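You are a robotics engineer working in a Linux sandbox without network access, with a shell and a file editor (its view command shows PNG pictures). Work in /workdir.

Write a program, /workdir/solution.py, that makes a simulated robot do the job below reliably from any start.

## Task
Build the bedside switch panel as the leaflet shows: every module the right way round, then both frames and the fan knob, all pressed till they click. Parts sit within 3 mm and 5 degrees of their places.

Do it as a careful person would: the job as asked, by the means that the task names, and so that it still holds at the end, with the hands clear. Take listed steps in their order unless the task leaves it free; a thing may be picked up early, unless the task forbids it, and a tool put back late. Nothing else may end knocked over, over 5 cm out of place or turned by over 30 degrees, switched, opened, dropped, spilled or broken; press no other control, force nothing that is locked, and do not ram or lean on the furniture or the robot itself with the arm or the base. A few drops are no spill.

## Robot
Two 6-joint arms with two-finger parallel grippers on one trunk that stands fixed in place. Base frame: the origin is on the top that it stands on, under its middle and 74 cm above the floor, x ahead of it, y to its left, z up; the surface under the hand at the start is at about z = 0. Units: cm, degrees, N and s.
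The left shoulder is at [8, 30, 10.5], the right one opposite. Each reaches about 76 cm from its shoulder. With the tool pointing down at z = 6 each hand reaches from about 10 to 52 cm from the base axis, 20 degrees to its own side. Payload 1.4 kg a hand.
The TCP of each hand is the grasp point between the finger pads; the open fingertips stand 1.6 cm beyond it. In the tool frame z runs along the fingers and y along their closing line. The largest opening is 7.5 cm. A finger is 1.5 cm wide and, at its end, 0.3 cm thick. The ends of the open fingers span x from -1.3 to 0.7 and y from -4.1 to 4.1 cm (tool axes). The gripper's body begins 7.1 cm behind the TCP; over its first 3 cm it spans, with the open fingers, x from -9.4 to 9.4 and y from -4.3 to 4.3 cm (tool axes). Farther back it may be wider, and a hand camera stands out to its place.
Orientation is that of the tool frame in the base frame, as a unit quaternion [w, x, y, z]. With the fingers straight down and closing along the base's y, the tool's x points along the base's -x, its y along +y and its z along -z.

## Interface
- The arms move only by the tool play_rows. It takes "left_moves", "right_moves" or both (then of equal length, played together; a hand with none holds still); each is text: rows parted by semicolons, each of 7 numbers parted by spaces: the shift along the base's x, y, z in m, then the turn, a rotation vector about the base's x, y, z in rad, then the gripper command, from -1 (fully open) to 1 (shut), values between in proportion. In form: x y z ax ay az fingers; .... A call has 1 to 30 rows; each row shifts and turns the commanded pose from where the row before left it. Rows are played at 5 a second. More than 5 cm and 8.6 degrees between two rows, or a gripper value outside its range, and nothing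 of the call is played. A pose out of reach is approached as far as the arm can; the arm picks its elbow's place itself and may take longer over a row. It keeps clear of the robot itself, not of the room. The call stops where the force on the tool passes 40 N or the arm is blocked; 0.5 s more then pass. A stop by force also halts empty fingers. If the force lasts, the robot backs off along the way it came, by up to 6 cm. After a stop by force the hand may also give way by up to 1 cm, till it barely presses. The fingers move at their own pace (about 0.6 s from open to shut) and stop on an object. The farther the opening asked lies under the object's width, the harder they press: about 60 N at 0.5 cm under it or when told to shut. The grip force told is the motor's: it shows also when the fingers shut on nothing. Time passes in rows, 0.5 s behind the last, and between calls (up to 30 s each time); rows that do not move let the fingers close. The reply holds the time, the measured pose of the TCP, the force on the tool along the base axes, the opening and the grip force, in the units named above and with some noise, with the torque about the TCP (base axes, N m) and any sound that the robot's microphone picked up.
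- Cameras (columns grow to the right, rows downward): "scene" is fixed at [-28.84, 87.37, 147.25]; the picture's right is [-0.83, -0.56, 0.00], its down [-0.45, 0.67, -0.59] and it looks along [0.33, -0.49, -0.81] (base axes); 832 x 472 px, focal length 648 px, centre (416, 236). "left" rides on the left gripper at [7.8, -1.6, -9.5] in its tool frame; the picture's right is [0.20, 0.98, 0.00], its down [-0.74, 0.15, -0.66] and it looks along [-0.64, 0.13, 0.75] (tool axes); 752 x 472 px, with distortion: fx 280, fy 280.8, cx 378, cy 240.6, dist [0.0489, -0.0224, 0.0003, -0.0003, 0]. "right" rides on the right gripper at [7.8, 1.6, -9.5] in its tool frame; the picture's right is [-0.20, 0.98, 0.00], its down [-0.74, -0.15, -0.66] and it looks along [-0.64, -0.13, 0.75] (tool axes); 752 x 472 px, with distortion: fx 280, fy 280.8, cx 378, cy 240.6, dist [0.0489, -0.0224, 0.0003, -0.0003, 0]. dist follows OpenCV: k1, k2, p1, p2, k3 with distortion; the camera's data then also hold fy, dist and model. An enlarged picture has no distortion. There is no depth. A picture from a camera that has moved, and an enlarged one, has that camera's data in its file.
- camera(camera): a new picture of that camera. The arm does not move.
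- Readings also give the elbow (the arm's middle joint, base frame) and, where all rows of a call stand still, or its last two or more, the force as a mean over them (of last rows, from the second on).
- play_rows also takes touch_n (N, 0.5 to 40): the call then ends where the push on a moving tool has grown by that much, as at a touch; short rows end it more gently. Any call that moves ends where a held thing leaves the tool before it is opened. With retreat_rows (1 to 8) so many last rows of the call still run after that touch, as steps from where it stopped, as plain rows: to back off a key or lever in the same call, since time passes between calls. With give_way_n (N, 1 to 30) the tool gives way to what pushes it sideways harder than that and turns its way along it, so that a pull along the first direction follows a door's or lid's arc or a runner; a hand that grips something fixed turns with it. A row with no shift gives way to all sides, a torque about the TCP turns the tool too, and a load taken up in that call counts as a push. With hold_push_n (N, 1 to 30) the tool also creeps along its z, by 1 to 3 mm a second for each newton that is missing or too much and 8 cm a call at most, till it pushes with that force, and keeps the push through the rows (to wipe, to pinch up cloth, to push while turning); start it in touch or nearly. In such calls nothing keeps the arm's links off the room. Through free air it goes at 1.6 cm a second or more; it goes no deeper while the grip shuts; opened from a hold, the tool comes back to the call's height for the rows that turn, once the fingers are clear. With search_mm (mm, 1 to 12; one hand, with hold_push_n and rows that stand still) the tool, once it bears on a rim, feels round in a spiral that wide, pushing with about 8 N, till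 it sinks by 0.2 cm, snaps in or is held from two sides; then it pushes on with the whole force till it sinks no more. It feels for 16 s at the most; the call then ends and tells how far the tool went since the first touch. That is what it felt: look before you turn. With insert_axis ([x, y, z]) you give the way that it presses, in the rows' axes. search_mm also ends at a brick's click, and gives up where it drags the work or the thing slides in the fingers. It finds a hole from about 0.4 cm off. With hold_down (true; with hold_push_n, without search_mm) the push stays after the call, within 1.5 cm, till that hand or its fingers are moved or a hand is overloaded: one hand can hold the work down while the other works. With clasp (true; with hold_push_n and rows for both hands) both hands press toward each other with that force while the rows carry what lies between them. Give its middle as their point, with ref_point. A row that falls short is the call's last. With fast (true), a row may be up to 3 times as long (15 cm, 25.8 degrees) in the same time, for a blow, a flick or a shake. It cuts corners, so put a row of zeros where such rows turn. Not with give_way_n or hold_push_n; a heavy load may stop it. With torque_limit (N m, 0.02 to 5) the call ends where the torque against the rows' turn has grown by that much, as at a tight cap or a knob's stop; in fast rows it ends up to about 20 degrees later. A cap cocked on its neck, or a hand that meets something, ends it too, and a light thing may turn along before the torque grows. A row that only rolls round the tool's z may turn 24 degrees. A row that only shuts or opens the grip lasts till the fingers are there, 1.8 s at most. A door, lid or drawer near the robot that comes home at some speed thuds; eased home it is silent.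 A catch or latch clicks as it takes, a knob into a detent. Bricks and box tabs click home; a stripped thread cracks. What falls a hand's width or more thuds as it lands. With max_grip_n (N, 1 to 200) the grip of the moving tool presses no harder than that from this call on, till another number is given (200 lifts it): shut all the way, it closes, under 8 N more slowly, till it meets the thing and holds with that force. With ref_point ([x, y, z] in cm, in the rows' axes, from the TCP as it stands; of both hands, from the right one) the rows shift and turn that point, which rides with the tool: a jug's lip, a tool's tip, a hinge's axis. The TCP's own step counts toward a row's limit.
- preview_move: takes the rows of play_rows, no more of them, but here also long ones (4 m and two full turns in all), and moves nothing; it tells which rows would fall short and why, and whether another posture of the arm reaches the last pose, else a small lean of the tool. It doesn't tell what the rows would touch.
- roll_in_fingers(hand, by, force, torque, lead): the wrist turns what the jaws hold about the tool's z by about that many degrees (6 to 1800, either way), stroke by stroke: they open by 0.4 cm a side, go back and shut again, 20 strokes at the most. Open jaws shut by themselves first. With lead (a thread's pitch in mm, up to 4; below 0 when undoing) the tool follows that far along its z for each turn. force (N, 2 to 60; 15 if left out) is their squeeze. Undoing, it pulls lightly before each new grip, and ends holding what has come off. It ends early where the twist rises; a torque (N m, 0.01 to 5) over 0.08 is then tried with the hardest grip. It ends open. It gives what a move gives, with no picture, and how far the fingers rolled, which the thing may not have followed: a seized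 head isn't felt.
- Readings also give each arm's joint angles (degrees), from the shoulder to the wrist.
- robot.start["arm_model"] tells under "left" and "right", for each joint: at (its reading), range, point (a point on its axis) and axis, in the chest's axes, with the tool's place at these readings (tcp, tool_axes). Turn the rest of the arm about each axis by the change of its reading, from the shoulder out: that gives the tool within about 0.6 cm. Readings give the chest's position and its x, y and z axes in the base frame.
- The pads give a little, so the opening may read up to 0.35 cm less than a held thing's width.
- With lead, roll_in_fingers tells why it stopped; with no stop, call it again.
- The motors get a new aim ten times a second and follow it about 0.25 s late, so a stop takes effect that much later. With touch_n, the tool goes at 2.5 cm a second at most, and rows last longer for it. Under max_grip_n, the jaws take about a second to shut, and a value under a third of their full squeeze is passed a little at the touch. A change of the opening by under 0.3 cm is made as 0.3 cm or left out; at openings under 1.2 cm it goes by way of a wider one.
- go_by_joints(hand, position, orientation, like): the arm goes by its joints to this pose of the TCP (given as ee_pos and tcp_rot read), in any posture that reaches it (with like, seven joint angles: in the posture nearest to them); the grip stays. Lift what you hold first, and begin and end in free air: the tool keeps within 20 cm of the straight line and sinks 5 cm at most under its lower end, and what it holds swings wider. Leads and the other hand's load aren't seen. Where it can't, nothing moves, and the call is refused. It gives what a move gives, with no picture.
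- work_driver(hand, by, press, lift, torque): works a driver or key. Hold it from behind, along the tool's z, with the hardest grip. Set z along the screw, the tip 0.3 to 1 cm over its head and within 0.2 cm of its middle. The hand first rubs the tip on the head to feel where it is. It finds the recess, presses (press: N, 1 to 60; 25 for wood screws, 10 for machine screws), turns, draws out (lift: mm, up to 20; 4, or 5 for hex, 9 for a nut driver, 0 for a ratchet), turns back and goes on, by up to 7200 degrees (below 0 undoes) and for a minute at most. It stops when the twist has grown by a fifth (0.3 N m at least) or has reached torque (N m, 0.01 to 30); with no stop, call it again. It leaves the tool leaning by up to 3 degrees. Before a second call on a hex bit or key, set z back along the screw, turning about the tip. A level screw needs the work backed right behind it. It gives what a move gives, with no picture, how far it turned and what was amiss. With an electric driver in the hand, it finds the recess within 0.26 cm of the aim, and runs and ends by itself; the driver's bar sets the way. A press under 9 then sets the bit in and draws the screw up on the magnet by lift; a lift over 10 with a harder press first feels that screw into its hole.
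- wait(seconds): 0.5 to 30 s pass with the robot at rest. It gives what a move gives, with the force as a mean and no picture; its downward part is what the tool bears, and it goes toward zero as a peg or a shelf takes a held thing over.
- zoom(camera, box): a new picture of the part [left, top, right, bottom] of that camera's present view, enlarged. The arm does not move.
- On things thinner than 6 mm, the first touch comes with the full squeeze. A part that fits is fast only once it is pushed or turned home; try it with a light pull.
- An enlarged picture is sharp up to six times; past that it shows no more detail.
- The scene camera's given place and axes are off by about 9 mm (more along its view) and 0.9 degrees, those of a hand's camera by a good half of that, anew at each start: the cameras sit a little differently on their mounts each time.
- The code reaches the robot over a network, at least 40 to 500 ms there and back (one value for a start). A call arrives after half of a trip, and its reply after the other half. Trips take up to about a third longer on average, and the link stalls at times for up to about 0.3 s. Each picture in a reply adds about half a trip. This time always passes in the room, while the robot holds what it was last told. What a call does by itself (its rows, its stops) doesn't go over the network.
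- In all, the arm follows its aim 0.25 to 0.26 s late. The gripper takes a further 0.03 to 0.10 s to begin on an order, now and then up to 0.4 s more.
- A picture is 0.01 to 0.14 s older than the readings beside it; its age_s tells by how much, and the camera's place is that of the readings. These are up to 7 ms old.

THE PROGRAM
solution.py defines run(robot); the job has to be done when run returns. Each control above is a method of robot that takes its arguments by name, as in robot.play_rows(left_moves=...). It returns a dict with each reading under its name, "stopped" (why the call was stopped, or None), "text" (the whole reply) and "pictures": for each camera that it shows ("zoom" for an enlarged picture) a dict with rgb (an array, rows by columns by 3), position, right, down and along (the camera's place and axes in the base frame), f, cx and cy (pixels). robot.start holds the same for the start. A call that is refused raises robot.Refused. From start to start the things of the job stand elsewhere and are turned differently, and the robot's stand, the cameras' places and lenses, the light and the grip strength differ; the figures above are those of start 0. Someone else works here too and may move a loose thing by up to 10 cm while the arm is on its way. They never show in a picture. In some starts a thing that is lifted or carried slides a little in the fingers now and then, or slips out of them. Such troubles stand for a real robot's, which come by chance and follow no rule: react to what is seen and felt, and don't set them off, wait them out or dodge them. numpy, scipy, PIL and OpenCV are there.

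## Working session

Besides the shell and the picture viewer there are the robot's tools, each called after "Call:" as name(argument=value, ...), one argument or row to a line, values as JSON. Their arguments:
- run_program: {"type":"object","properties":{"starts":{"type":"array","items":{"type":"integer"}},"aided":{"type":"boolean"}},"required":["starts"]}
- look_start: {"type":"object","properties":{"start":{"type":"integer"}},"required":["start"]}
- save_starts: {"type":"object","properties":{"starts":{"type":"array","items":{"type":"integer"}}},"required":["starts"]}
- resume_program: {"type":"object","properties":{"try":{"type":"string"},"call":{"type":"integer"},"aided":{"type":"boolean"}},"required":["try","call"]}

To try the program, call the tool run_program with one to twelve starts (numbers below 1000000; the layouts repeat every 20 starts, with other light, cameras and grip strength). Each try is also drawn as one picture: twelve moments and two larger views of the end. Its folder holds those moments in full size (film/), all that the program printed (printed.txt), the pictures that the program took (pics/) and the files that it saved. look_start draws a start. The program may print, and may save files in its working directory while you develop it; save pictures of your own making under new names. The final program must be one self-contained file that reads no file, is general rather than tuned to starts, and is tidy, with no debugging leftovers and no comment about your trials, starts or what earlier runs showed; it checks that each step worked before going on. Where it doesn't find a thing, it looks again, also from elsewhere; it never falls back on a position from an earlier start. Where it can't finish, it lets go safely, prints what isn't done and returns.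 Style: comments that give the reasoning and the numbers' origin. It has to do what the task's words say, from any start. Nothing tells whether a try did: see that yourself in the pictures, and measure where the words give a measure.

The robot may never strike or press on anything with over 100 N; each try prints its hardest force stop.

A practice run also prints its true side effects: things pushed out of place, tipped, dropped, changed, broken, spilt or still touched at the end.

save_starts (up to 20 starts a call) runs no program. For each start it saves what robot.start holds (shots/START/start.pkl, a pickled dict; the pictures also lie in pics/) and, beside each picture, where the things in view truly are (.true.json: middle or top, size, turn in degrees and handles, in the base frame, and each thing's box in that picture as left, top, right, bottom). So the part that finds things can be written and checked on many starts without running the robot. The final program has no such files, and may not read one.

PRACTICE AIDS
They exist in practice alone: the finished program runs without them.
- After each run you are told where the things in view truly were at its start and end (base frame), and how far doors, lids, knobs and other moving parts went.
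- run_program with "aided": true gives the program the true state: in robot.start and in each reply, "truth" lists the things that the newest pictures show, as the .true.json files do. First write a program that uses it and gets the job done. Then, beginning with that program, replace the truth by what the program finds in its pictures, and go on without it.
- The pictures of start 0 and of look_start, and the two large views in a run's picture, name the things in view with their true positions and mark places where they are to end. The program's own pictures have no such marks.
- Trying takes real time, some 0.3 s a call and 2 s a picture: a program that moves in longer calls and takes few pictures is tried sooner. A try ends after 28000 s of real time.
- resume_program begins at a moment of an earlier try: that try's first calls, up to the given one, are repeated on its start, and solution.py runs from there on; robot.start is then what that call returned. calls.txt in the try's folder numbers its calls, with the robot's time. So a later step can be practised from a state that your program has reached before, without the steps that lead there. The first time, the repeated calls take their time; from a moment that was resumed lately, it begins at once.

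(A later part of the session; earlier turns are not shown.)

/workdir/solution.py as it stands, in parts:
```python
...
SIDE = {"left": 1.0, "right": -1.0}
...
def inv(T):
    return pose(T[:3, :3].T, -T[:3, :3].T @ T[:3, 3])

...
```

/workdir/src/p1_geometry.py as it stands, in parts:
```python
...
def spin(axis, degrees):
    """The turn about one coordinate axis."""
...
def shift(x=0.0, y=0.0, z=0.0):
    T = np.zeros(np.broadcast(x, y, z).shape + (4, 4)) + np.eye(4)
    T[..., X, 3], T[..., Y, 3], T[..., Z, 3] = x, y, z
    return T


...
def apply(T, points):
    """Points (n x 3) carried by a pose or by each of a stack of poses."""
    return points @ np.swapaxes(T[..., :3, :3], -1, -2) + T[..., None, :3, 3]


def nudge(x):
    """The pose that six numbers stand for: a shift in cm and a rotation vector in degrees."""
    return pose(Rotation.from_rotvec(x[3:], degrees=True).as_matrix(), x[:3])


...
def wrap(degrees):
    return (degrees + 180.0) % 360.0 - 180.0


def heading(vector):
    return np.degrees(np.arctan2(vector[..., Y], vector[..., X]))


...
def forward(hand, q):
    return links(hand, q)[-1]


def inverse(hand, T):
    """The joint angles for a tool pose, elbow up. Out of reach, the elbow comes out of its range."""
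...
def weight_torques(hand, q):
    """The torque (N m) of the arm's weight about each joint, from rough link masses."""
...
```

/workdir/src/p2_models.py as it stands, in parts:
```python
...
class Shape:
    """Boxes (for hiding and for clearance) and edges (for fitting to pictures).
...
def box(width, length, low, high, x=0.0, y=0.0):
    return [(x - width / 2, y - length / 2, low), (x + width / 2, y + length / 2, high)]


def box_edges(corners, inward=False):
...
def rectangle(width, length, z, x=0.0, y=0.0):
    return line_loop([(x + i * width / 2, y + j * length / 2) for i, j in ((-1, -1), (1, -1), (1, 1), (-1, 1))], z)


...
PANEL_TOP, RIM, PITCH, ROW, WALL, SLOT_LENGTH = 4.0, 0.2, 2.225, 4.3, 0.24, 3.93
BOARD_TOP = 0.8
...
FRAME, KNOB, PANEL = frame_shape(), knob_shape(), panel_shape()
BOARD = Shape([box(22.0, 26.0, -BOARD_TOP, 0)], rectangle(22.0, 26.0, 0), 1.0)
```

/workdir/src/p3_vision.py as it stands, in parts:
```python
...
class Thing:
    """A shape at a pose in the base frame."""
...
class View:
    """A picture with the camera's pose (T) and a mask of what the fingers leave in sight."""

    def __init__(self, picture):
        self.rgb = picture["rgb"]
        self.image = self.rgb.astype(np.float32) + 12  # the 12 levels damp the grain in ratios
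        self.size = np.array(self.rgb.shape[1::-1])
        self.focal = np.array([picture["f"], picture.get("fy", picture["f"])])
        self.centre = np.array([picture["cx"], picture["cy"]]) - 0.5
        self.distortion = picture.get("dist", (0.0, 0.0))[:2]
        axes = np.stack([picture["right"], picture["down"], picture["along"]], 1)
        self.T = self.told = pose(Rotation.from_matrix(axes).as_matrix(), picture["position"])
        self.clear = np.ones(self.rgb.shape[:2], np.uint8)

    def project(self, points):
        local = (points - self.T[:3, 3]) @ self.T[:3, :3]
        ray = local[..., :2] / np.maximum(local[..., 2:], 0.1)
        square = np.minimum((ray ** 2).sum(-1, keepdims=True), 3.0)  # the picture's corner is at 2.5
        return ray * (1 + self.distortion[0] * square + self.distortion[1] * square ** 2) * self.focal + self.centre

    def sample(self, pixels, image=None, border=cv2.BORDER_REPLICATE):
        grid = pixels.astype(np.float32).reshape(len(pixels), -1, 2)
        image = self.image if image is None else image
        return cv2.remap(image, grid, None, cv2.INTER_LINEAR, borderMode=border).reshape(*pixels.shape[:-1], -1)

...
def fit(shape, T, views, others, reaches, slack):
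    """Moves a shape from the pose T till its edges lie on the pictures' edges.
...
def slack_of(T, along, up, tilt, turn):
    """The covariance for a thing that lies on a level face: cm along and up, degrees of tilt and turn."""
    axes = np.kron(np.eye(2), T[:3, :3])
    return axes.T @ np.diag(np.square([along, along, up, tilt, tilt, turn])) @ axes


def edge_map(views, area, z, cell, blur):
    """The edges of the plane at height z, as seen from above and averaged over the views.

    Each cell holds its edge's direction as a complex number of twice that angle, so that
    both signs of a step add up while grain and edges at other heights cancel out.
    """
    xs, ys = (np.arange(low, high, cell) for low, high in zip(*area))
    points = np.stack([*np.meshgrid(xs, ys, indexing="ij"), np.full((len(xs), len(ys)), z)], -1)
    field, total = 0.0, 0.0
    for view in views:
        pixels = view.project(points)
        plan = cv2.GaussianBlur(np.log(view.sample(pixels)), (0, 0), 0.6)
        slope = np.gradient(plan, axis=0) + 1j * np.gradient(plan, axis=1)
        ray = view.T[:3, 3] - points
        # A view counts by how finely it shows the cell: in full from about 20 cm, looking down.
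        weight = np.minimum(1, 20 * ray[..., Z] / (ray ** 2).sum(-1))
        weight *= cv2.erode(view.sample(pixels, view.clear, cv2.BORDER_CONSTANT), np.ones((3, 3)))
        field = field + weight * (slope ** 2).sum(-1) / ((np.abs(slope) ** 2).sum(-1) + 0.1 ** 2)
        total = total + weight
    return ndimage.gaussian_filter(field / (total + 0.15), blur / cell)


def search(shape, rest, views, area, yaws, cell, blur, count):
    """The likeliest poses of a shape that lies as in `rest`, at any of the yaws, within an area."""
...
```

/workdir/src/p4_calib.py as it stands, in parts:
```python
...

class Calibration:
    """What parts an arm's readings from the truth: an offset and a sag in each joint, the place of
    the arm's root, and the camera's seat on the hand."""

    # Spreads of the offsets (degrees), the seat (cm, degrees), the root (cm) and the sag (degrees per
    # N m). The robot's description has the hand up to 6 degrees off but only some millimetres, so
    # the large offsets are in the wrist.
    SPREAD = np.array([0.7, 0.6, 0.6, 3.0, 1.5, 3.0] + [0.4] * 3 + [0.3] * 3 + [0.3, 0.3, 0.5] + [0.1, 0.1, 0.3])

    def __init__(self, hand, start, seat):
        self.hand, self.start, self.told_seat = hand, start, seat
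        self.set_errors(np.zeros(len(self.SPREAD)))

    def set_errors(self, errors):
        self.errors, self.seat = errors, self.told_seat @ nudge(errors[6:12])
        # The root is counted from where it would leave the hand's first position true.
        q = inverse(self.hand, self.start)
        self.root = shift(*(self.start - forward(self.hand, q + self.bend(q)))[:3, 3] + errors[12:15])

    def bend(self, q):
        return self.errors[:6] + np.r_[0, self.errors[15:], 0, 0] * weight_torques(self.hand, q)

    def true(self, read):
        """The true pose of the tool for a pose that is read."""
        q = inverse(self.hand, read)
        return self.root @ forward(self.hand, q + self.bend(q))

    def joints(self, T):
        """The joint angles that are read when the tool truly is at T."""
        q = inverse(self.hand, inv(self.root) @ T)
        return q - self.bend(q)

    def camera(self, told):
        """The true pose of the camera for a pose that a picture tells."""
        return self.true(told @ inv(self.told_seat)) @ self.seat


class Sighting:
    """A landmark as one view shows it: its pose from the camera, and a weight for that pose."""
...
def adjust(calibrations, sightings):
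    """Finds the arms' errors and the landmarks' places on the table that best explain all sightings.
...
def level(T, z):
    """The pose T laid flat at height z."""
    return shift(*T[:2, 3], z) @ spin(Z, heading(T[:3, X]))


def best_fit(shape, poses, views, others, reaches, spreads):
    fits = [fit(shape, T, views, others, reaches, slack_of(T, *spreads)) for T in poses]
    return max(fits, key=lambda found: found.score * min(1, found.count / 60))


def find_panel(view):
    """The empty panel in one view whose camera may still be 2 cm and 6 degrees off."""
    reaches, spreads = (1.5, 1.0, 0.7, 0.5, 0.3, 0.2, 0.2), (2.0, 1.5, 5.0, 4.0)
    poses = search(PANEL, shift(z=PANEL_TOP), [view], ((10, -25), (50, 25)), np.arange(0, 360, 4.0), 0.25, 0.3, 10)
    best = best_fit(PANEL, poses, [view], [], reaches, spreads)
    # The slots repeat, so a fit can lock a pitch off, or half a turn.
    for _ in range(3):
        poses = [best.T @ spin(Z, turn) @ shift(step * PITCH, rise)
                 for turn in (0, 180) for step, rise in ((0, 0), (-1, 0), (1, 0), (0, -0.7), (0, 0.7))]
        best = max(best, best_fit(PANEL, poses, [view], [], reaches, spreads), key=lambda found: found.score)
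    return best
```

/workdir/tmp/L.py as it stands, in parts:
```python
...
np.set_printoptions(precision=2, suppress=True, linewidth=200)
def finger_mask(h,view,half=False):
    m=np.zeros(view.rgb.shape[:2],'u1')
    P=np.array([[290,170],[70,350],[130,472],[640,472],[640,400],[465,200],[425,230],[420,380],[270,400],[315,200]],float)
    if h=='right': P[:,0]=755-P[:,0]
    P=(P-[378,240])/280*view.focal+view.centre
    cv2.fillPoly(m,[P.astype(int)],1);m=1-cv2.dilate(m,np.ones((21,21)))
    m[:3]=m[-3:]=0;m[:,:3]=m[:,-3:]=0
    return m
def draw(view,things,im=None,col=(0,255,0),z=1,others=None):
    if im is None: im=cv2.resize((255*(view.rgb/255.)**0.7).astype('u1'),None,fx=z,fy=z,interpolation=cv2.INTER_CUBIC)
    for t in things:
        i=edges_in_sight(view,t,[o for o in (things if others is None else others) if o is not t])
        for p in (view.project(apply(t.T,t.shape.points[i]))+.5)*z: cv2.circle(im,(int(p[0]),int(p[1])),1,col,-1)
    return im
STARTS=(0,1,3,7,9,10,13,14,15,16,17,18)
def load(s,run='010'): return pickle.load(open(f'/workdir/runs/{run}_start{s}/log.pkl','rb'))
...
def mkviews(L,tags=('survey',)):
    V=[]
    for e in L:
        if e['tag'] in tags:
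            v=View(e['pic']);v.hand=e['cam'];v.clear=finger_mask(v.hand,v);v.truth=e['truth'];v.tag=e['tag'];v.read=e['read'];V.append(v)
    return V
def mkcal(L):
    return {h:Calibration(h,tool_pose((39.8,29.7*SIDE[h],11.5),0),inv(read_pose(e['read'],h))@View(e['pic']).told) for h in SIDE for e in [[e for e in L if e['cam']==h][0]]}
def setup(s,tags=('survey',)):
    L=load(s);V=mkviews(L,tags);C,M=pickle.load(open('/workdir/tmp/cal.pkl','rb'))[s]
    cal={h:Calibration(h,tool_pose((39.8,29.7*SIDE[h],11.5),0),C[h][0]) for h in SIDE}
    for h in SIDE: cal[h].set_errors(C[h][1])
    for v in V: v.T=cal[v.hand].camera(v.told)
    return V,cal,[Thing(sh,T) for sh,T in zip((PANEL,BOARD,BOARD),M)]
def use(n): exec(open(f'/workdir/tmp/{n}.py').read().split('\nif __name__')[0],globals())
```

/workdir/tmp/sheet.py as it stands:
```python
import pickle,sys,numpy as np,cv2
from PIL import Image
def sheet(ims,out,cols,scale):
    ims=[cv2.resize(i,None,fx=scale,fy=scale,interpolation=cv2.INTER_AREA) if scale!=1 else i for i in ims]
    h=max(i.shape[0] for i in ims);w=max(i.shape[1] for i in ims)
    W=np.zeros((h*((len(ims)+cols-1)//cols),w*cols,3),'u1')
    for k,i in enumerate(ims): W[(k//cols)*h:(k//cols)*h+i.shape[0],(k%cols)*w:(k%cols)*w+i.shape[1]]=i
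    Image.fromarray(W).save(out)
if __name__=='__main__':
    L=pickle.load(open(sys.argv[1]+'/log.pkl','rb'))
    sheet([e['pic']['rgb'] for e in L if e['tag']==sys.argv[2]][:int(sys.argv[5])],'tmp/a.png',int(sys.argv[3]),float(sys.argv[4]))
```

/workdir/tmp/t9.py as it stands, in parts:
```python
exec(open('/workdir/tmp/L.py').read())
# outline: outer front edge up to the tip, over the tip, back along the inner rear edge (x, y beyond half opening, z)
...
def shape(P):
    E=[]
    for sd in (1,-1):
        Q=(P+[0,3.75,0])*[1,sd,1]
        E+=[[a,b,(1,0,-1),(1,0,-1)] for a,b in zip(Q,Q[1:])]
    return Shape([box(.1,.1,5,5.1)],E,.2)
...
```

View /workdir/tmp/a.png

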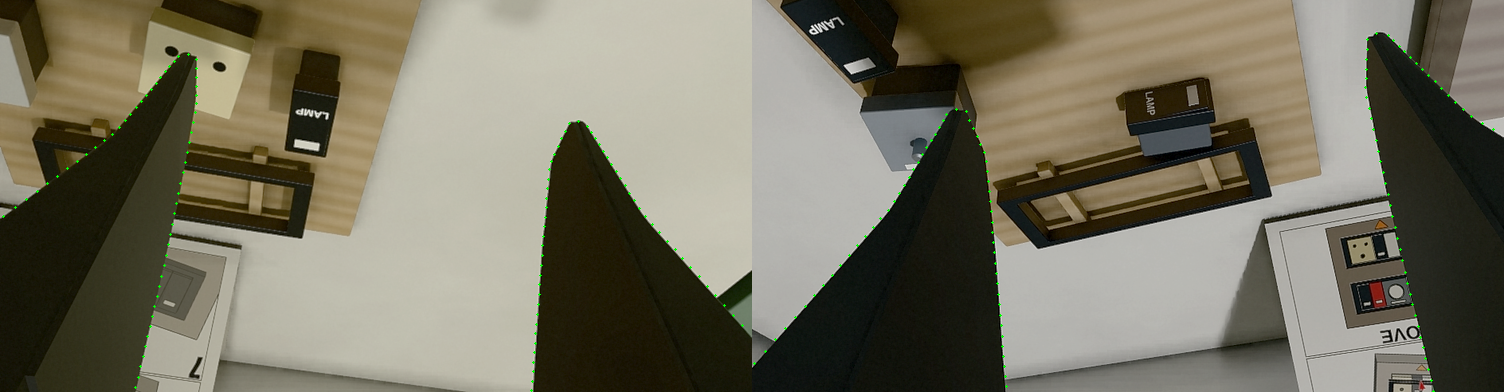

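```bash
cd /workdir; export OMP_NUM_THREADS=1; python3 - <<'E'
s=open('src/p2_models.py').read()
s=s.replace('''BOARD = Shape([box(22.0, 26.0, -BOARD_TOP, 0)], rectangle(22.0, 26.0, 0), 1.0)
''','''BOARD = Shape([box(22.0, 26.0, -BOARD_TOP, 0)], box_edges(box(22.0, 26.0, -BOARD_TOP, 0)), 1.0)

# A finger's outline as its own camera sees it, traced in the pictures: up the outer front edge, over
# the tip and back along the inner rear edge. In the tool's axes, y counted from the finger's face.
FINGER_OUTLINE = np.array([(0.59, 2.35, -5.06), (0.59, 1.31, -2.56), (0.58, 0.73, -1.08), (0.58, 0.3, 1.45),
                           (0.57, 0.01, 1.53), (-0.61, -0.03, 1.44), (-2.97, 0.08, -1.1), (-5.98, 0.38, -3.7)])
FINGER_ROOT = np.array([(x, y, z) for x in (0.7, -9.5) for y in (0.3, 2.5) for z in (-5.3, -7.0)])
TIP, FULL_OPENING = 1.55, 7.5


def both_fingers(points, opening):
    return [(points + [0, opening / 2, 0]) * [1, side, 1] for side in (1, -1)]


OPEN_FINGERS = Shape([box(0, 0, 0, 0)], [[a, b, (1, 0, -1), (1, 0, -1)]
                                         for line in both_fingers(FINGER_OUTLINE, FULL_OPENING)
                                         for a, b in zip(line, line[1:])], 0.25)
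''')
open('src/p2_models.py','w').write(s)
s=open('src/p3_vision.py').read()
s=s.replace('''    def __init__(self, picture):
        self.rgb = picture["rgb"]
''','''    def __init__(self, picture, hand, opening):
        self.hand, self.opening, self.rgb = hand, opening, picture["rgb"]
''').replace('''        self.size = np.array(self.rgb.shape[1::-1])
''','').replace('''        self.clear = np.ones(self.rgb.shape[:2], np.uint8)
''','''        self.clear = np.pad(np.ones(np.subtract(self.rgb.shape[:2], 6), np.uint8), 3)

    def mask_fingers(self, seat):
        self.T = seat
        tips, roots = both_fingers(FINGER_OUTLINE[2:7], self.opening), both_fingers(FINGER_ROOT, self.opening)
        pieces = tips + [np.r_[tip[[0, -1]], root] for tip, root in zip(tips, roots)]
        for piece in pieces + [np.concatenate(roots)[1::2]]:
            hull = cv2.convexHull(self.project(piece).astype(np.int32))
            cv2.fillPoly(self.clear, [hull], 0)
            cv2.polylines(self.clear, [hull], True, 0, 9)
''')
open('src/p3_vision.py','w').write(s)
s=open('src/p4_calib.py').read()
a=s.index('class Calibration:');b=s.index('    def true(self, read)')
s=s[:a]+'''class Calibration:
    """What parts an arm's readings from the truth: an offset and a sag in each joint, the place of
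    the arm's root, and the camera's seat on the hand."""

    # Spreads of the offsets (degrees), the sag (degrees per N m), the root (cm) and of the turn that
    # the fingers leave open in the seat (degrees). The robot's description has the hand up to 6 degrees
    # off but only some millimetres, so the large offsets are in the wrist.
    SPREAD = np.array([0.7, 0.6, 0.6, 3.0, 1.5, 3.0] + [0.1, 0.1, 0.3] + [0.3, 0.3, 0.5] + [0.25] * 3)

    def __init__(self, hand, start, told_seat):
        self.hand, self.start, self.told_seat, self.finger_seat = hand, start, told_seat, told_seat
        self.set_errors(np.zeros(len(self.SPREAD)))

    def set_errors(self, errors):
        self.errors, self.seat = errors, nudge(np.r_[0, 0, 0, errors[12:]]) @ self.finger_seat
        # The root is counted from where it would leave the hand's first position true.
        q = inverse(self.hand, self.start)
        self.root = shift(*(self.start - forward(self.hand, q + self.bend(q)))[:3, 3] + errors[9:12])

    def find_seat(self, views):
        """Finds the camera's seat from where the open fingers stand in its pictures."""
        for view in views:
            view.T = self.told_seat
        guesses = [shift(x, y, z) for x, y, z in itertools.product((-0.4, 0.4), repeat=3)]
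        slack = np.diag(np.square([0.6] * 3 + [0.3] * 3))
        found = max((fit(OPEN_FINGERS, T, views[:3], [], (0.8, 0.5, 0.3), slack) for T in guesses),
                    key=lambda found: found.score)
        found = fit(OPEN_FINGERS, shift(*found.T[:3, 3]), views, [], (0.3, 0.2, 0.15), slack)
        self.finger_seat = inv(found.T) @ self.told_seat
        self.set_errors(self.errors)
        return found.score

    def bend(self, q):
        return self.errors[:6] + np.r_[0, self.errors[6:9], 0, 0] * weight_torques(self.hand, q)

'''+s[b:]
a=s.index('def find_panel(view)')
s=s[:a]+'''def find_panel(view, hints):
    """The empty panel in one view whose camera may still be 2 cm and 6 degrees off."""
    reaches, spreads = (1.5, 1.0, 0.7, 0.5, 0.3, 0.2, 0.2), (2.0, 1.5, 5.0, 4.0)
    poses = search(PANEL, shift(z=PANEL_TOP), [view], ((10, -25), (50, 25)), np.arange(0, 360, 4.0), 0.25, 0.3, 10)
    best = best_fit(PANEL, poses + hints, [view], [], reaches, spreads)
    # The slots repeat, so a fit can lock a pitch off, or half a turn.
    for _ in range(2):
        poses = [best.T @ spin(Z, turn) @ shift(step * PITCH, rise)
                 for turn in (0, 180) for step, rise in ((0, 0), (-1, 0), (1, 0), (0, -0.7), (0, 0.7))]
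        best = max(best, best_fit(PANEL, poses, [view], [], reaches, spreads), key=lambda found: found.score)
    return best


def near(views, point, distance=40.0):
    return [view for view in views if np.linalg.norm(view.T[:3, 3] - point) < distance]


def find_boards(views, panel):
    boards = []
    for area in (((8, 0), (58, 52)), ((8, -52), (58, 0))):
        mine = [view for view in views if SIDE[view.hand] * (area[0][Y] + area[1][Y]) > 0]
        poses = search(BOARD, shift(z=BOARD_TOP), mine, area, np.arange(0, 180, 2.0), 0.25, 0.25, 12)
        found = best_fit(BOARD, poses, mine, [panel], (0.8, 0.5, 0.3, 0.3), (1.0, 0.05, 0.1, 2.0))
        boards.append(Thing(BOARD, level(found.T, BOARD_TOP), "board"))
    return boards


def calibrate(calibrations, views):
    """Calibrates both arms on the panel and the boards. Gives these, or None if the views disagree."""
    def settle(sightings):
        misfits = adjust(list(calibrations.values()), sightings)
        for view in views:
            view.T = calibrations[view.hand].camera(view.told)
        return misfits

    def sight(landmarks, reaches, spreads):
        fits = [(view, mark, fit(mark.shape, mark.T, [view], [other for other in landmarks if other is not mark],
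                                 reaches, slack_of(mark.T, *spreads)))
                for mark in landmarks for view in near(views, mark.middle)]
        return [Sighting(view, mark, found) for view, mark, found in fits
                if found.count > 40 and found.score > (0.65 if mark.shape is PANEL else 0.45)]

    for view in views:
        view.T = calibrations[view.hand].camera(view.told)
    # Views of the panel are tried till each hand has one that leaves no doubt.
    first = {}
    for view in sorted(views, key=lambda view: np.hypot(*(view.T[:2, 3] - (15, 0)))):
        if view.hand not in first:
            found = find_panel(view, [found.T for _, found in first.values()])
            if found.score > 0.75 and found.count > 120:
                first[view.hand] = view, found
    if len(first) < 2:
        return None
    panel = Thing(PANEL, level(first["left"][1].T, PANEL_TOP), "panel")
    settle([Sighting(view, panel, found) for view, found in first.values()])
    settle(sight([panel], (0.8, 0.6, 0.4, 0.3, 0.2), (0.7, 0.5, 1.5, 1.5)))
    landmarks = [panel] + find_boards(views, panel)
    settle(sight(landmarks, (0.5, 0.3, 0.2), (0.3, 0.2, 0.7, 0.7)))
    sightings = sight(landmarks, (0.3, 0.2), (0.2, 0.15, 0.5, 0.5))
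    misfits = settle(sightings)
    agreed = [s.view.hand for s, misfit in zip(sightings, misfits) if s.landmark is panel and misfit < 6]
    calibrate.info = misfits, agreed
    return landmarks if min(agreed.count(hand) for hand in SIDE) >= 3 else None
'''
open('src/p4_calib.py','w').write(s)
s=open('tmp/L.py').read()
a=s.index('def finger_mask');b=s.index('def draw');s=s[:a]+s[b:]
s=s.replace("v=View(e['pic']);v.hand=e['cam'];v.clear=finger_mask(v.hand,v);","v=View(e['pic'],e['cam'],e['read'][e['cam']+'_grip_width']);").replace("View(e['pic']).told","View(e['pic'],h,0).told")
a=s.index('def setup');b=s.index('def use')
s=s[:a]+'''def setup(s,tags=('survey',)):
    L=load(s);V=mkviews(L,tags);C,M=pickle.load(open('/workdir/tmp/cal.pkl','rb'))[s]
    cal=mkcal(L)
    for h in SIDE: cal[h].finger_seat=C[h][0];cal[h].set_errors(C[h][1])
    for v in V: v.mask_fingers(cal[v.hand].seat);v.T=cal[v.hand].camera(v.told)
    return V,cal,[Thing(sh,T,k) for sh,T,k in zip((PANEL,BOARD,BOARD),M,('panel','board','board'))]
'''+s[b:]
open('tmp/L.py','w').write(s)
E
cat > tmp/t2.py <<'E'
exec(open('/workdir/tmp/L.py').read())
out={}
for s in STARTS:
    L=load(s);V=mkviews(L);cal=mkcal(L);t0=time.time()
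    sc=[cal[h].find_seat([v for v in V if v.hand==h]) for h in SIDE]
    for v in V: v.mask_fingers(cal[v.hand].seat)
    marks=calibrate(cal,V)
    m,ag=calibrate.info
    print(s,np.array(sc),len(m),np.sort(m).round(1)[[len(m)//2,-3,-2,-1]],[ag.count(h) for h in SIDE],'%.1fs'%(time.time()-t0))
    if marks is None: continue
    for h in SIDE: print('  ',cal[h].errors,gap(cal[h].told_seat,cal[h].seat))
    for t,n in zip(marks,('switch panel','parts board','parts board')):
        tr=min((x for x in V[-1].truth if x['name']==n),key=lambda x:np.hypot(*(x['centre'][:2]-t.T[:2,3])))
        print('   ',t.T[:2,3]-tr['centre'][:2],wrap(2*(heading(t.T[:3,0])-tr['yaw'])).round(1)/2,end='')
    print()
    out[s]=({h:(c.finger_seat,c.errors) for h,c in cal.items()},[t.T for t in marks])
pickle.dump(out,open('/workdir/tmp/cal.pkl','wb'))
E
python3 tmp/t2.py
```

```text
0 [0.94 0.88] 22 [2.1 3.6 4.  5.4] [6, 4] 3.4s
   [-0.18 -0.37 -0.38  2.03 -0.19 -2.69  0.06 -0.05  0.13 -0.   -0.08 -0.07 -0.25 -0.2  -0.19] [ 0.24 -0.41  0.04 -0.24 -0.06  0.01]
   [ 0.17  0.13 -0.28 -1.49 -0.16 -2.24  0.04 -0.04  0.13  0.    0.08 -0.07  0.41 -0.15  0.03] [-0.1   0.66  0.13  0.39 -0.03 -0.46]
    [0.05 0.07] -0.25    [0.07 0.11] -0.35    [ 0.09 -0.08] 0.05
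1 [0.92 0.92] 24 [2.1 4.3 5.1 5.5] [6, 6] 3.4s
   [ 0.38 -0.13 -0.34 -3.18 -0.09  0.15  0.03 -0.05  0.15 -0.05 -0.04 -0.08 -0.53 -0.1  -0.28] [-0.16  0.28 -0.17 -0.03  0.1   0.46]
   [-0.67 -0.2  -0.29  3.64  2.73 -0.06  0.1  -0.04  0.21  0.05  0.04 -0.18  0.43 -0.21  0.09] [-0.21  0.01  0.82  0.32  0.05 -0.59]
    [ 0.01 -0.08] 0.1    [ 0.01 -0.07] -0.05    [ 0.1  -0.19] 0.6
3 [0.91 0.91] 21 [2.3 3.2 3.3 3.6] [3, 6] 3.3s
   [ 0.86 -0.19 -0.55  0.71 -0.26  1.41  0.06 -0.08  0.12  0.11  0.12 -0.01 -0.04 -0.18 -0.18] [-0.06  0.08  0.02 -0.25 -0.62  0.18]
   [-0.26 -0.23 -0.22 -0.02 -2.05 -1.66  0.05 -0.03  0.11 -0.11 -0.12 -0.02  0.41 -0.19  0.02] [ 0.5   0.4  -0.02  0.42  0.79 -0.84]
    [0.23 0.09] -1.4    [0.01 0.  ] -0.95    [-0.13 -0.13] -1.05
7 [0.92 0.94] 21 [1.9 3.1 3.3 3.9] [3, 6] 3.4s
   [-0.16 -0.22 -0.05  0.86 -0.85 -2.04  0.04 -0.01  0.01  0.04 -0.13 -0.05 -0.34 -0.34 -0.01] [ 0.25 -0.21  0.6  -0.19 -0.77  0.71]
   [ 0.4  -0.38 -0.42 -1.05 -1.67  4.1   0.08 -0.06  0.05 -0.04  0.13 -0.17  0.27 -0.36  0.04] [-0.67  0.33  0.89 -0.13  0.16 -0.12]
    [0.04 0.07] 0.15    [0.1 0.1] -0.15    [-0.06 -0.1 ] -0.5
9 [0.91 0.93] 23 [2.7 4.7 7.  7. ] [7, 3] 3.4s
   [-0.38 -0.95 -0.31  0.83  1.86  1.71  0.07 -0.04  0.03 -0.07  0.08 -0.03 -0.35  0.02  0.03] [ 0.11  0.76 -0.33  0.06 -0.23  1.01]
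   [ 0.01  0.44  0.03  1.05  0.82 -2.29 -0.06  0.01  0.06  0.07 -0.08  0.03  0.25  0.1  -0.02] [-0.37 -0.33  0.12  0.35  0.51 -0.77]
    [-0.14 -0.04] -0.05    [-0.18  0.02] -0.45    [0.   0.02] 0.35
10 [0.89 0.92] 22 [2.  2.7 2.8 4.7] [3, 7] 3.0s
   [-0.47 -0.65 -0.08  3.04  1.59  1.59  0.07 -0.01  0.13 -0.07  0.03  0.12 -0.16 -0.01  0.01] [ 0.24  0.24 -0.27 -0.17 -0.65  0.21]
   [ 0.05 -0.11 -0.26 -1.52  0.34  0.53  0.02 -0.04  0.06  0.08 -0.03 -0.02  0.32 -0.05  0.1 ] [-0.25  0.19  0.35  0.47  0.5  -0.19]
    [ 0.07 -0.  ] 0.45    [-0.05  0.13] 0.05    [ 2.07 22.  ] 0.45
13 [0.91 0.93] 9 [2.3 2.4 2.6 2.6] [3, 5] 2.9s
   [ 0.07 -0.15 -0.24 -2.58  0.85 -1.99  0.08 -0.03  0.03  0.04  0.16 -0.26 -0.    0.02 -0.16] [ 0.3   0.2   1.66  0.05 -0.18  0.06]
   [ 0.16 -0.43 -0.48 -3.68 -1.44  2.45  0.06 -0.07  0.1  -0.04 -0.16 -0.13  0.34 -0.01  0.14] [ 0.15  0.48  0.15  0.05 -0.03 -0.1 ]
    [ 0.13 -0.01] -0.6    [-5.23 -1.68] 89.55    [-5.09  1.63] -89.9
14 [0.93 0.92] 19 [2.  3.7 3.8 5.1] [4, 3] 3.5s
   [-0.08 -0.64 -0.31  5.28  0.08 -1.76  0.07 -0.04  0.16 -0.04 -0.18 -0.07 -0.39 -0.06 -0.01] [0.4  0.17 0.47 0.09 0.23 0.44]
   [-0.13 -0.09 -0.08  0.09  1.59 -1.75  0.08 -0.01  0.06  0.04  0.18 -0.25  0.34 -0.13 -0.13] [-0.41 -0.1  -0.59 -0.11 -0.   -0.37]
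    [0.03 0.12] 0.55    [-0.16  0.13] 0.1    [ 0.03 -0.08] 0.4
15 [0.93 0.94] 20 [2.1 3.3 3.3 3.5] [3, 5] 3.0s
   [-0.49 -0.03 -0.36  0.27  2.49 -2.27  0.03 -0.05  0.15 -0.04 -0.02  0.04 -0.31 -0.   -0.03] [ 0.01 -0.17  0.07  0.62 -0.24  0.82]
   [ 0.28 -0.56 -0.42 -0.76 -1.1   1.8   0.09 -0.06  0.1   0.04  0.02 -0.24  0.52 -0.12  0.05] [ 0.57  0.08 -0.07  0.24  0.21 -0.41]
    [ 0.1  -0.11] -0.45    [-0.   -0.02] -0.2    [ 0.05 -0.18] -0.0
16 [0.88 0.9 ] 23 [2.  3.4 3.5 3.7] [7, 4] 3.4s
   [ 0.42 -0.15  0.01  7.93 -1.09 -1.79  0.03  0.    0.12  0.09 -0.1  -0.03 -0.47 -0.15  0.14] [ 0.07  0.45 -0.27  0.36 -0.85  0.73]
   [ 0.09 -0.28 -0.21 -0.19  0.26  3.94  0.05 -0.03  0.03 -0.09  0.1  -0.01  0.43 -0.24 -0.09] [ 0.67  0.   -0.53  0.36  0.56 -0.71]
    [ 0.02 -0.06] -0.25    [ 0.1 -0. ] -0.2    [-0.08 -0.19] 0.3
17 [0.91 0.93] 20 [1.9 2.7 3.1 5.1] [4, 5] 3.3s
   [-0.25 -0.5  -0.38  0.51  1.18 -6.25  0.03 -0.06  0.02  0.   -0.02 -0.1  -0.29 -0.13  0.08] [ 0.06 -0.29 -0.39 -0.06 -0.91  0.17]
   [ 0.26 -0.07 -0.43 -0.18 -0.32  7.77  0.06 -0.06  0.06 -0.    0.02  0.05  0.31 -0.26 -0.  ] [-0.67 -0.06 -0.3  -0.41  0.01 -0.07]
    [ 0.13 -0.07] 0.15    [0.17 0.04] -0.5    [ 0.05 -0.2 ] -0.35
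18 [0.91 0.89] 22 [2.6 4.6 5.2 7. ] [5, 4] 3.2s
   [ 0.02 -0.54 -0.28 -0.2   0.57 -0.67  0.05 -0.04  0.08 -0.02  0.04  0.02 -0.17 -0.03 -0.16] [-0.1   0.02 -0.09  0.3  -0.51  0.53]
   [-0.14 -0.18 -0.43  2.14  0.76 -1.37  0.05 -0.06  0.17  0.02 -0.04 -0.07  0.32 -0.13  0.22] [ 0.02  0.08  0.19 -0.32  0.58 -0.54]
    [0.07 0.11] 0.25    [0.03 0.13] 0.2    [0.05 0.08] -0.2
```

```bash
cd /workdir; export OMP_NUM_THREADS=1; python3 - <<'E'
s=open('src/p3_vision.py').read()
a=s.index('def edge_map(')
s=s[:a]+'''def plan_view(views, area, z, cell, feature):
    """A feature of the pictures, laid on the plane at height z and averaged over the views."""
    xs, ys = (np.arange(low, high, cell) for low, high in zip(*area))
    points = np.stack([*np.meshgrid(xs, ys, indexing="ij"), np.full((len(xs), len(ys)), z)], -1).astype(np.float32)
    field, total = 0.0, 0.0
    for view in views:
        pixels, ray = view.project(points), view.T[:3, 3] - points
        # A view counts by how finely it shows the cell: in full from about 20 cm, looking down.
        weight = np.minimum(1, 20 * ray[..., Z] / (ray ** 2).sum(-1))
        weight *= cv2.erode(view.sample(pixels, view.clear, cv2.BORDER_CONSTANT), np.ones((3, 3)))
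        field = field + weight * feature(np.log(view.sample(pixels) / view.white))
        total = total + weight
    return field / (total + 0.15)


def edginess(plan):
    """Each cell's edge as a complex number of twice its direction's angle, so that both signs of a
    step add up over the views, while grain, moving shadows and edges at other heights cancel out."""
    plan = cv2.GaussianBlur(plan, (0, 0), 0.6)
    slope = np.gradient(plan, axis=0) + 1j * np.gradient(plan, axis=1)
    return -(slope ** 2).sum(-1) / ((np.abs(slope) ** 2).sum(-1) + 0.1 ** 2)


def woodiness(plan):
    """Over 0 on the boards, whose red is more than 1.5 times their blue."""
    return np.clip((plan[..., 0] - plan[..., 2] - 0.4) / 0.15, -0.7, 1)


def best_matches(field, area, cell, points, directions, yaws, count):
    """The level poses at which a pattern of points best matches a field; with `directions`, of edges."""
    size = [fft.next_fast_len(n + int(np.abs(points[:, :2]).max() * 1.5 / cell)) for n in field.shape]
    spectrum = fft.fft2(field.astype(np.complex64), size)
    scores = []
    for yaw in yaws:
        pattern = np.zeros(size, np.complex64)
        cells = np.round(apply(spin(Z, yaw), points)[:, :2] / cell).astype(int)
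        np.add.at(pattern, tuple(cells.T), 1 if directions is None else np.exp(2j * np.radians(directions + yaw)))
        scores.append(fft.ifft2(spectrum * np.conj(fft.fft2(pattern))).real[:field.shape[0], :field.shape[1]])
    scores = np.array(scores)
    peaks = np.argwhere(scores == ndimage.maximum_filter(scores, (3, 7, 7), mode="wrap"))
    peaks = peaks[np.argsort(-scores[tuple(peaks.T)])[:count]]
    return [shift(area[0][X] + i * cell, area[0][Y] + j * cell) @ spin(Z, yaws[k]) for k, i, j in peaks]


def search(shape, rest, views, area, yaws, cell, count):
    """The likeliest poses of a shape that lies as in `rest`, by the edges of its top."""
    points, along = apply(rest, shape.points), shape.along @ rest[:3, :3].T
    top = (np.abs(along[:, Z]) < 0.2) & (points[:, Z] > points[:, Z].max() - 0.5)
    field = ndimage.gaussian_filter(plan_view(views, area, points[top, Z].mean(), cell, edginess), 1.0)
    return [T @ rest for T in best_matches(field, area, cell, points[top], heading(along[top]), yaws, count)]
'''
s=s.replace('''        self.clear = np.pad(''','''        self.white = np.ones(3, np.float32)
        self.clear = np.pad(''')
open('src/p3_vision.py','w').write(s)
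s=open('src/p4_calib.py').read()
s=s.replace("np.arange(0, 360, 4.0), 0.25, 0.3, 10)","np.arange(0, 360, 4.0), 0.25, 10)")
s=s.replace('''        poses = search(BOARD, shift(z=BOARD_TOP), mine, area, np.arange(0, 180, 2.0), 0.25, 0.25, 12)
        found = best_fit(BOARD, poses, mine, [panel], (0.8, 0.5, 0.3, 0.3), (1.0, 0.05, 0.1, 2.0))
''','''        wood = plan_view(mine, area, BOARD_TOP, 0.4, woodiness)
        inside = np.mgrid[-10.9:11:0.2, -12.9:13:0.2, 0:1].reshape(3, -1).T
        flat = best_matches(wood, area, 0.4, inside, None, np.arange(0, 180, 3.0), 1)[0]
        poses = [flat @ shift(x, y, BOARD_TOP) for x in (-0.6, 0, 0.6) for y in (-0.6, 0, 0.6)]
        found = best_fit(BOARD, poses, mine, [panel], (0.8, 0.5, 0.3, 0.3), (1.0, 0.05, 0.1, 2.0))
''')
s=s.replace("slack = np.diag(np.square([0.6] * 3 + [0.3] * 3))","slack = np.diag(np.square([0.6] * 3 + [0.001] * 3))").replace("shift(*found.T[:3, 3]), views","found.T, views").replace("[0.25] * 3)","[0.3] * 3)")
s=s.replace('''    def bend(self, q):''','''    def find_white(self, views):
        """Takes the table's colour, the bulk of the bright pixels, as this camera's white."""
        pixels = np.concatenate([view.image[::8, ::8].reshape(-1, 3) for view in views])
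        blue = pixels[:, 2]
        self.white = np.median(pixels[(blue > np.percentile(blue, 75)) & (blue < np.percentile(blue, 97))], axis=0)

    def bend(self, q):''')
open('src/p4_calib.py','w').write(s)
s=open('tmp/L.py').read()
s=s.replace("    for v in V: v.mask_fingers(cal[v.hand].seat);","    for h in SIDE: cal[h].find_white([v for v in mkviews(L) if v.hand==h])\n    for v in V: v.white=cal[v.hand].white;v.mask_fingers(cal[v.hand].seat);")
open('tmp/L.py','w').write(s)
s=open('tmp/t2.py').read()
s=s.replace("    for v in V: v.mask_fingers(cal[v.hand].seat)","    for h in SIDE: cal[h].find_white([v for v in V if v.hand==h])\n    for v in V: v.white=cal[v.hand].white;v.mask_fingers(cal[v.hand].seat)").replace("    for h in SIDE: print('  ',cal[h].errors,gap(cal[h].told_seat,cal[h].seat))","    print('   ',*[np.r_[cal[h].errors[12:],cal[h].white] for h in SIDE],end='')")
open('tmp/t2.py','w').write(s)
E
python3 tmp/t2.py
python3 - <<'E'
exec(open('/workdir/tmp/L.py').read())
ims=[]
for s in (0,7,10,13,14,17):
    V,cal,M=setup(s);A=((4,-52),(58,52))
    w=plan_view(V,A,.8,.15,woodiness);e=abs(plan_view(V,A,3.0,.15,edginess))
    ims+=[np.dstack([(w+.7)/1.7*255]*3).astype('u1')[::-1,::-1],np.dstack([e*255]*3).astype('u1')[::-1,::-1]]
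sheet(ims[:8],'tmp/a.png',2,1)
E
```

```text
0 [0.93 0.86] 22 [2.4 3.7 5.4 5.9] [6, 4] 3.0s
    [ -0.09  -0.25  -0.25 158.   154.   138.  ] [  0.33   0.39   0.03 188.   181.   165.  ]    [0.03 0.09] -0.3    [0.1  0.12] -0.4    [ 0.01 -0.05] 0.1
1 [0.9  0.88] 24 [2.  4.1 5.  5.7] [6, 6] 2.9s
    [ -0.44   0.02  -0.36 168.   158.   142.  ] [  0.34   0.28   0.08 164.   163.   149.  ]    [ 0.03 -0.08] 0.1    [ 0.03 -0.06] -0.0    [ 0.13 -0.2 ] 0.6
3 [0.89 0.85] 22 [2.2 3.  3.1 3.5] [3, 6] 3.0s
    [ -0.13  -0.23  -0.24 176.   173.   152.  ] [ -0.03   0.31  -0.08 155.   150.   133.  ]    [0.01 0.11] -0.65    [0.09 0.09] -0.35    [-0.05 -0.03] -0.35
7 [0.88 0.94] 21 [1.9 3.2 4.2 4.3] [3, 6] 3.4s
    [ -0.16  -0.18   0.   165.   173.   177.  ] [  0.05  -0.19   0.02 176.   175.   169.  ]    [0.02 0.05] 0.25    [0.1 0.1] -0.1    [-0.03 -0.11] -0.35
9 [0.82 0.88] 23 [2.7 4.7 6.8 7. ] [7, 3] 3.5s
    [ -0.47   0.14   0.08 178.   172.   158.  ] [  0.11   0.34  -0.08 163.   155.   142.  ]    [-0.14 -0.04] -0.05    [-0.17  0.01] -0.45    [0.01 0.02] 0.35
10 [0.87 0.87] 22 [2.2 3.1 3.7 5.1] [3, 7] 3.2s
    [ -0.02  -0.05   0.01 194.   183.   164.  ] [ -0.15   0.27   0.01 177.   164.   146.  ]    [ 0.01 -0.01] 0.65    [-0.02  0.13] 0.25    [ 0.13 -0.03] 0.55
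13 [0.9  0.92] 16 [2.1 2.8 3.2 3.7] [3, 5] 3.2s
    [ -0.25  -0.08  -0.27 181.   175.   153.  ] [  0.17   0.06   0.18 204.   194.   169.  ]    [0.07 0.09] -0.4    [0.23 0.17] -0.15    [ 0.   -0.02] -0.1
14 [0.92 0.92] 19 [2.  3.6 3.8 5.3] [4, 3] 3.5s
    [ -0.47   0.15  -0.01 146.   163.   157.  ] [  0.31  -0.08  -0.2  156.   159.   147.  ]    [0.04 0.11] 0.5    [-0.15  0.12] 0.05    [ 0.04 -0.08] 0.4
15 [0.86 0.92] 20 [2.1 2.9 4.3 7. ] [3, 5] 3.0s
    [ -0.17   0.3    0.01 169.   169.   164.  ] [  0.16   0.21  -0.01 155.   155.   152.  ]    [ 0.29 -0.02] -0.8    [-0.15  0.03] -0.55    [ 0.07 -0.16] -0.35
16 [0.83 0.85] 23 [2.1 3.3 3.5 3.6] [7, 4] 3.4s
    [  0.07   0.26   0.29 183.   180.   159.  ] [  0.09   0.25  -0.24 163.   173.   159.  ]    [ 0.04 -0.08] -0.3    [ 0.14 -0.01] -0.25    [-0.05 -0.19] 0.3
17 [0.86 0.92] 20 [1.8 2.6 3.1 5.3] [4, 5] 3.3s
    [  0.35  -0.16   0.18 160.   158.   144.  ] [  0.18  -0.38  -0.02 149.   140.   123.  ]    [ 0.13 -0.08] 0.15    [0.18 0.04] -0.55    [ 0.04 -0.2 ] -0.35
18 [0.87 0.85] 22 [2.5 4.9 5.  5.4] [6, 4] 3.2s
    [ -0.27   0.01  -0.   201.   181.   157.  ] [  0.22  -0.34   0.22 173.   163.   142.  ]    [0.07 0.16] 0.2    [-0.05  0.2 ] 0.0    [0.13 0.  ] -0.2
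```

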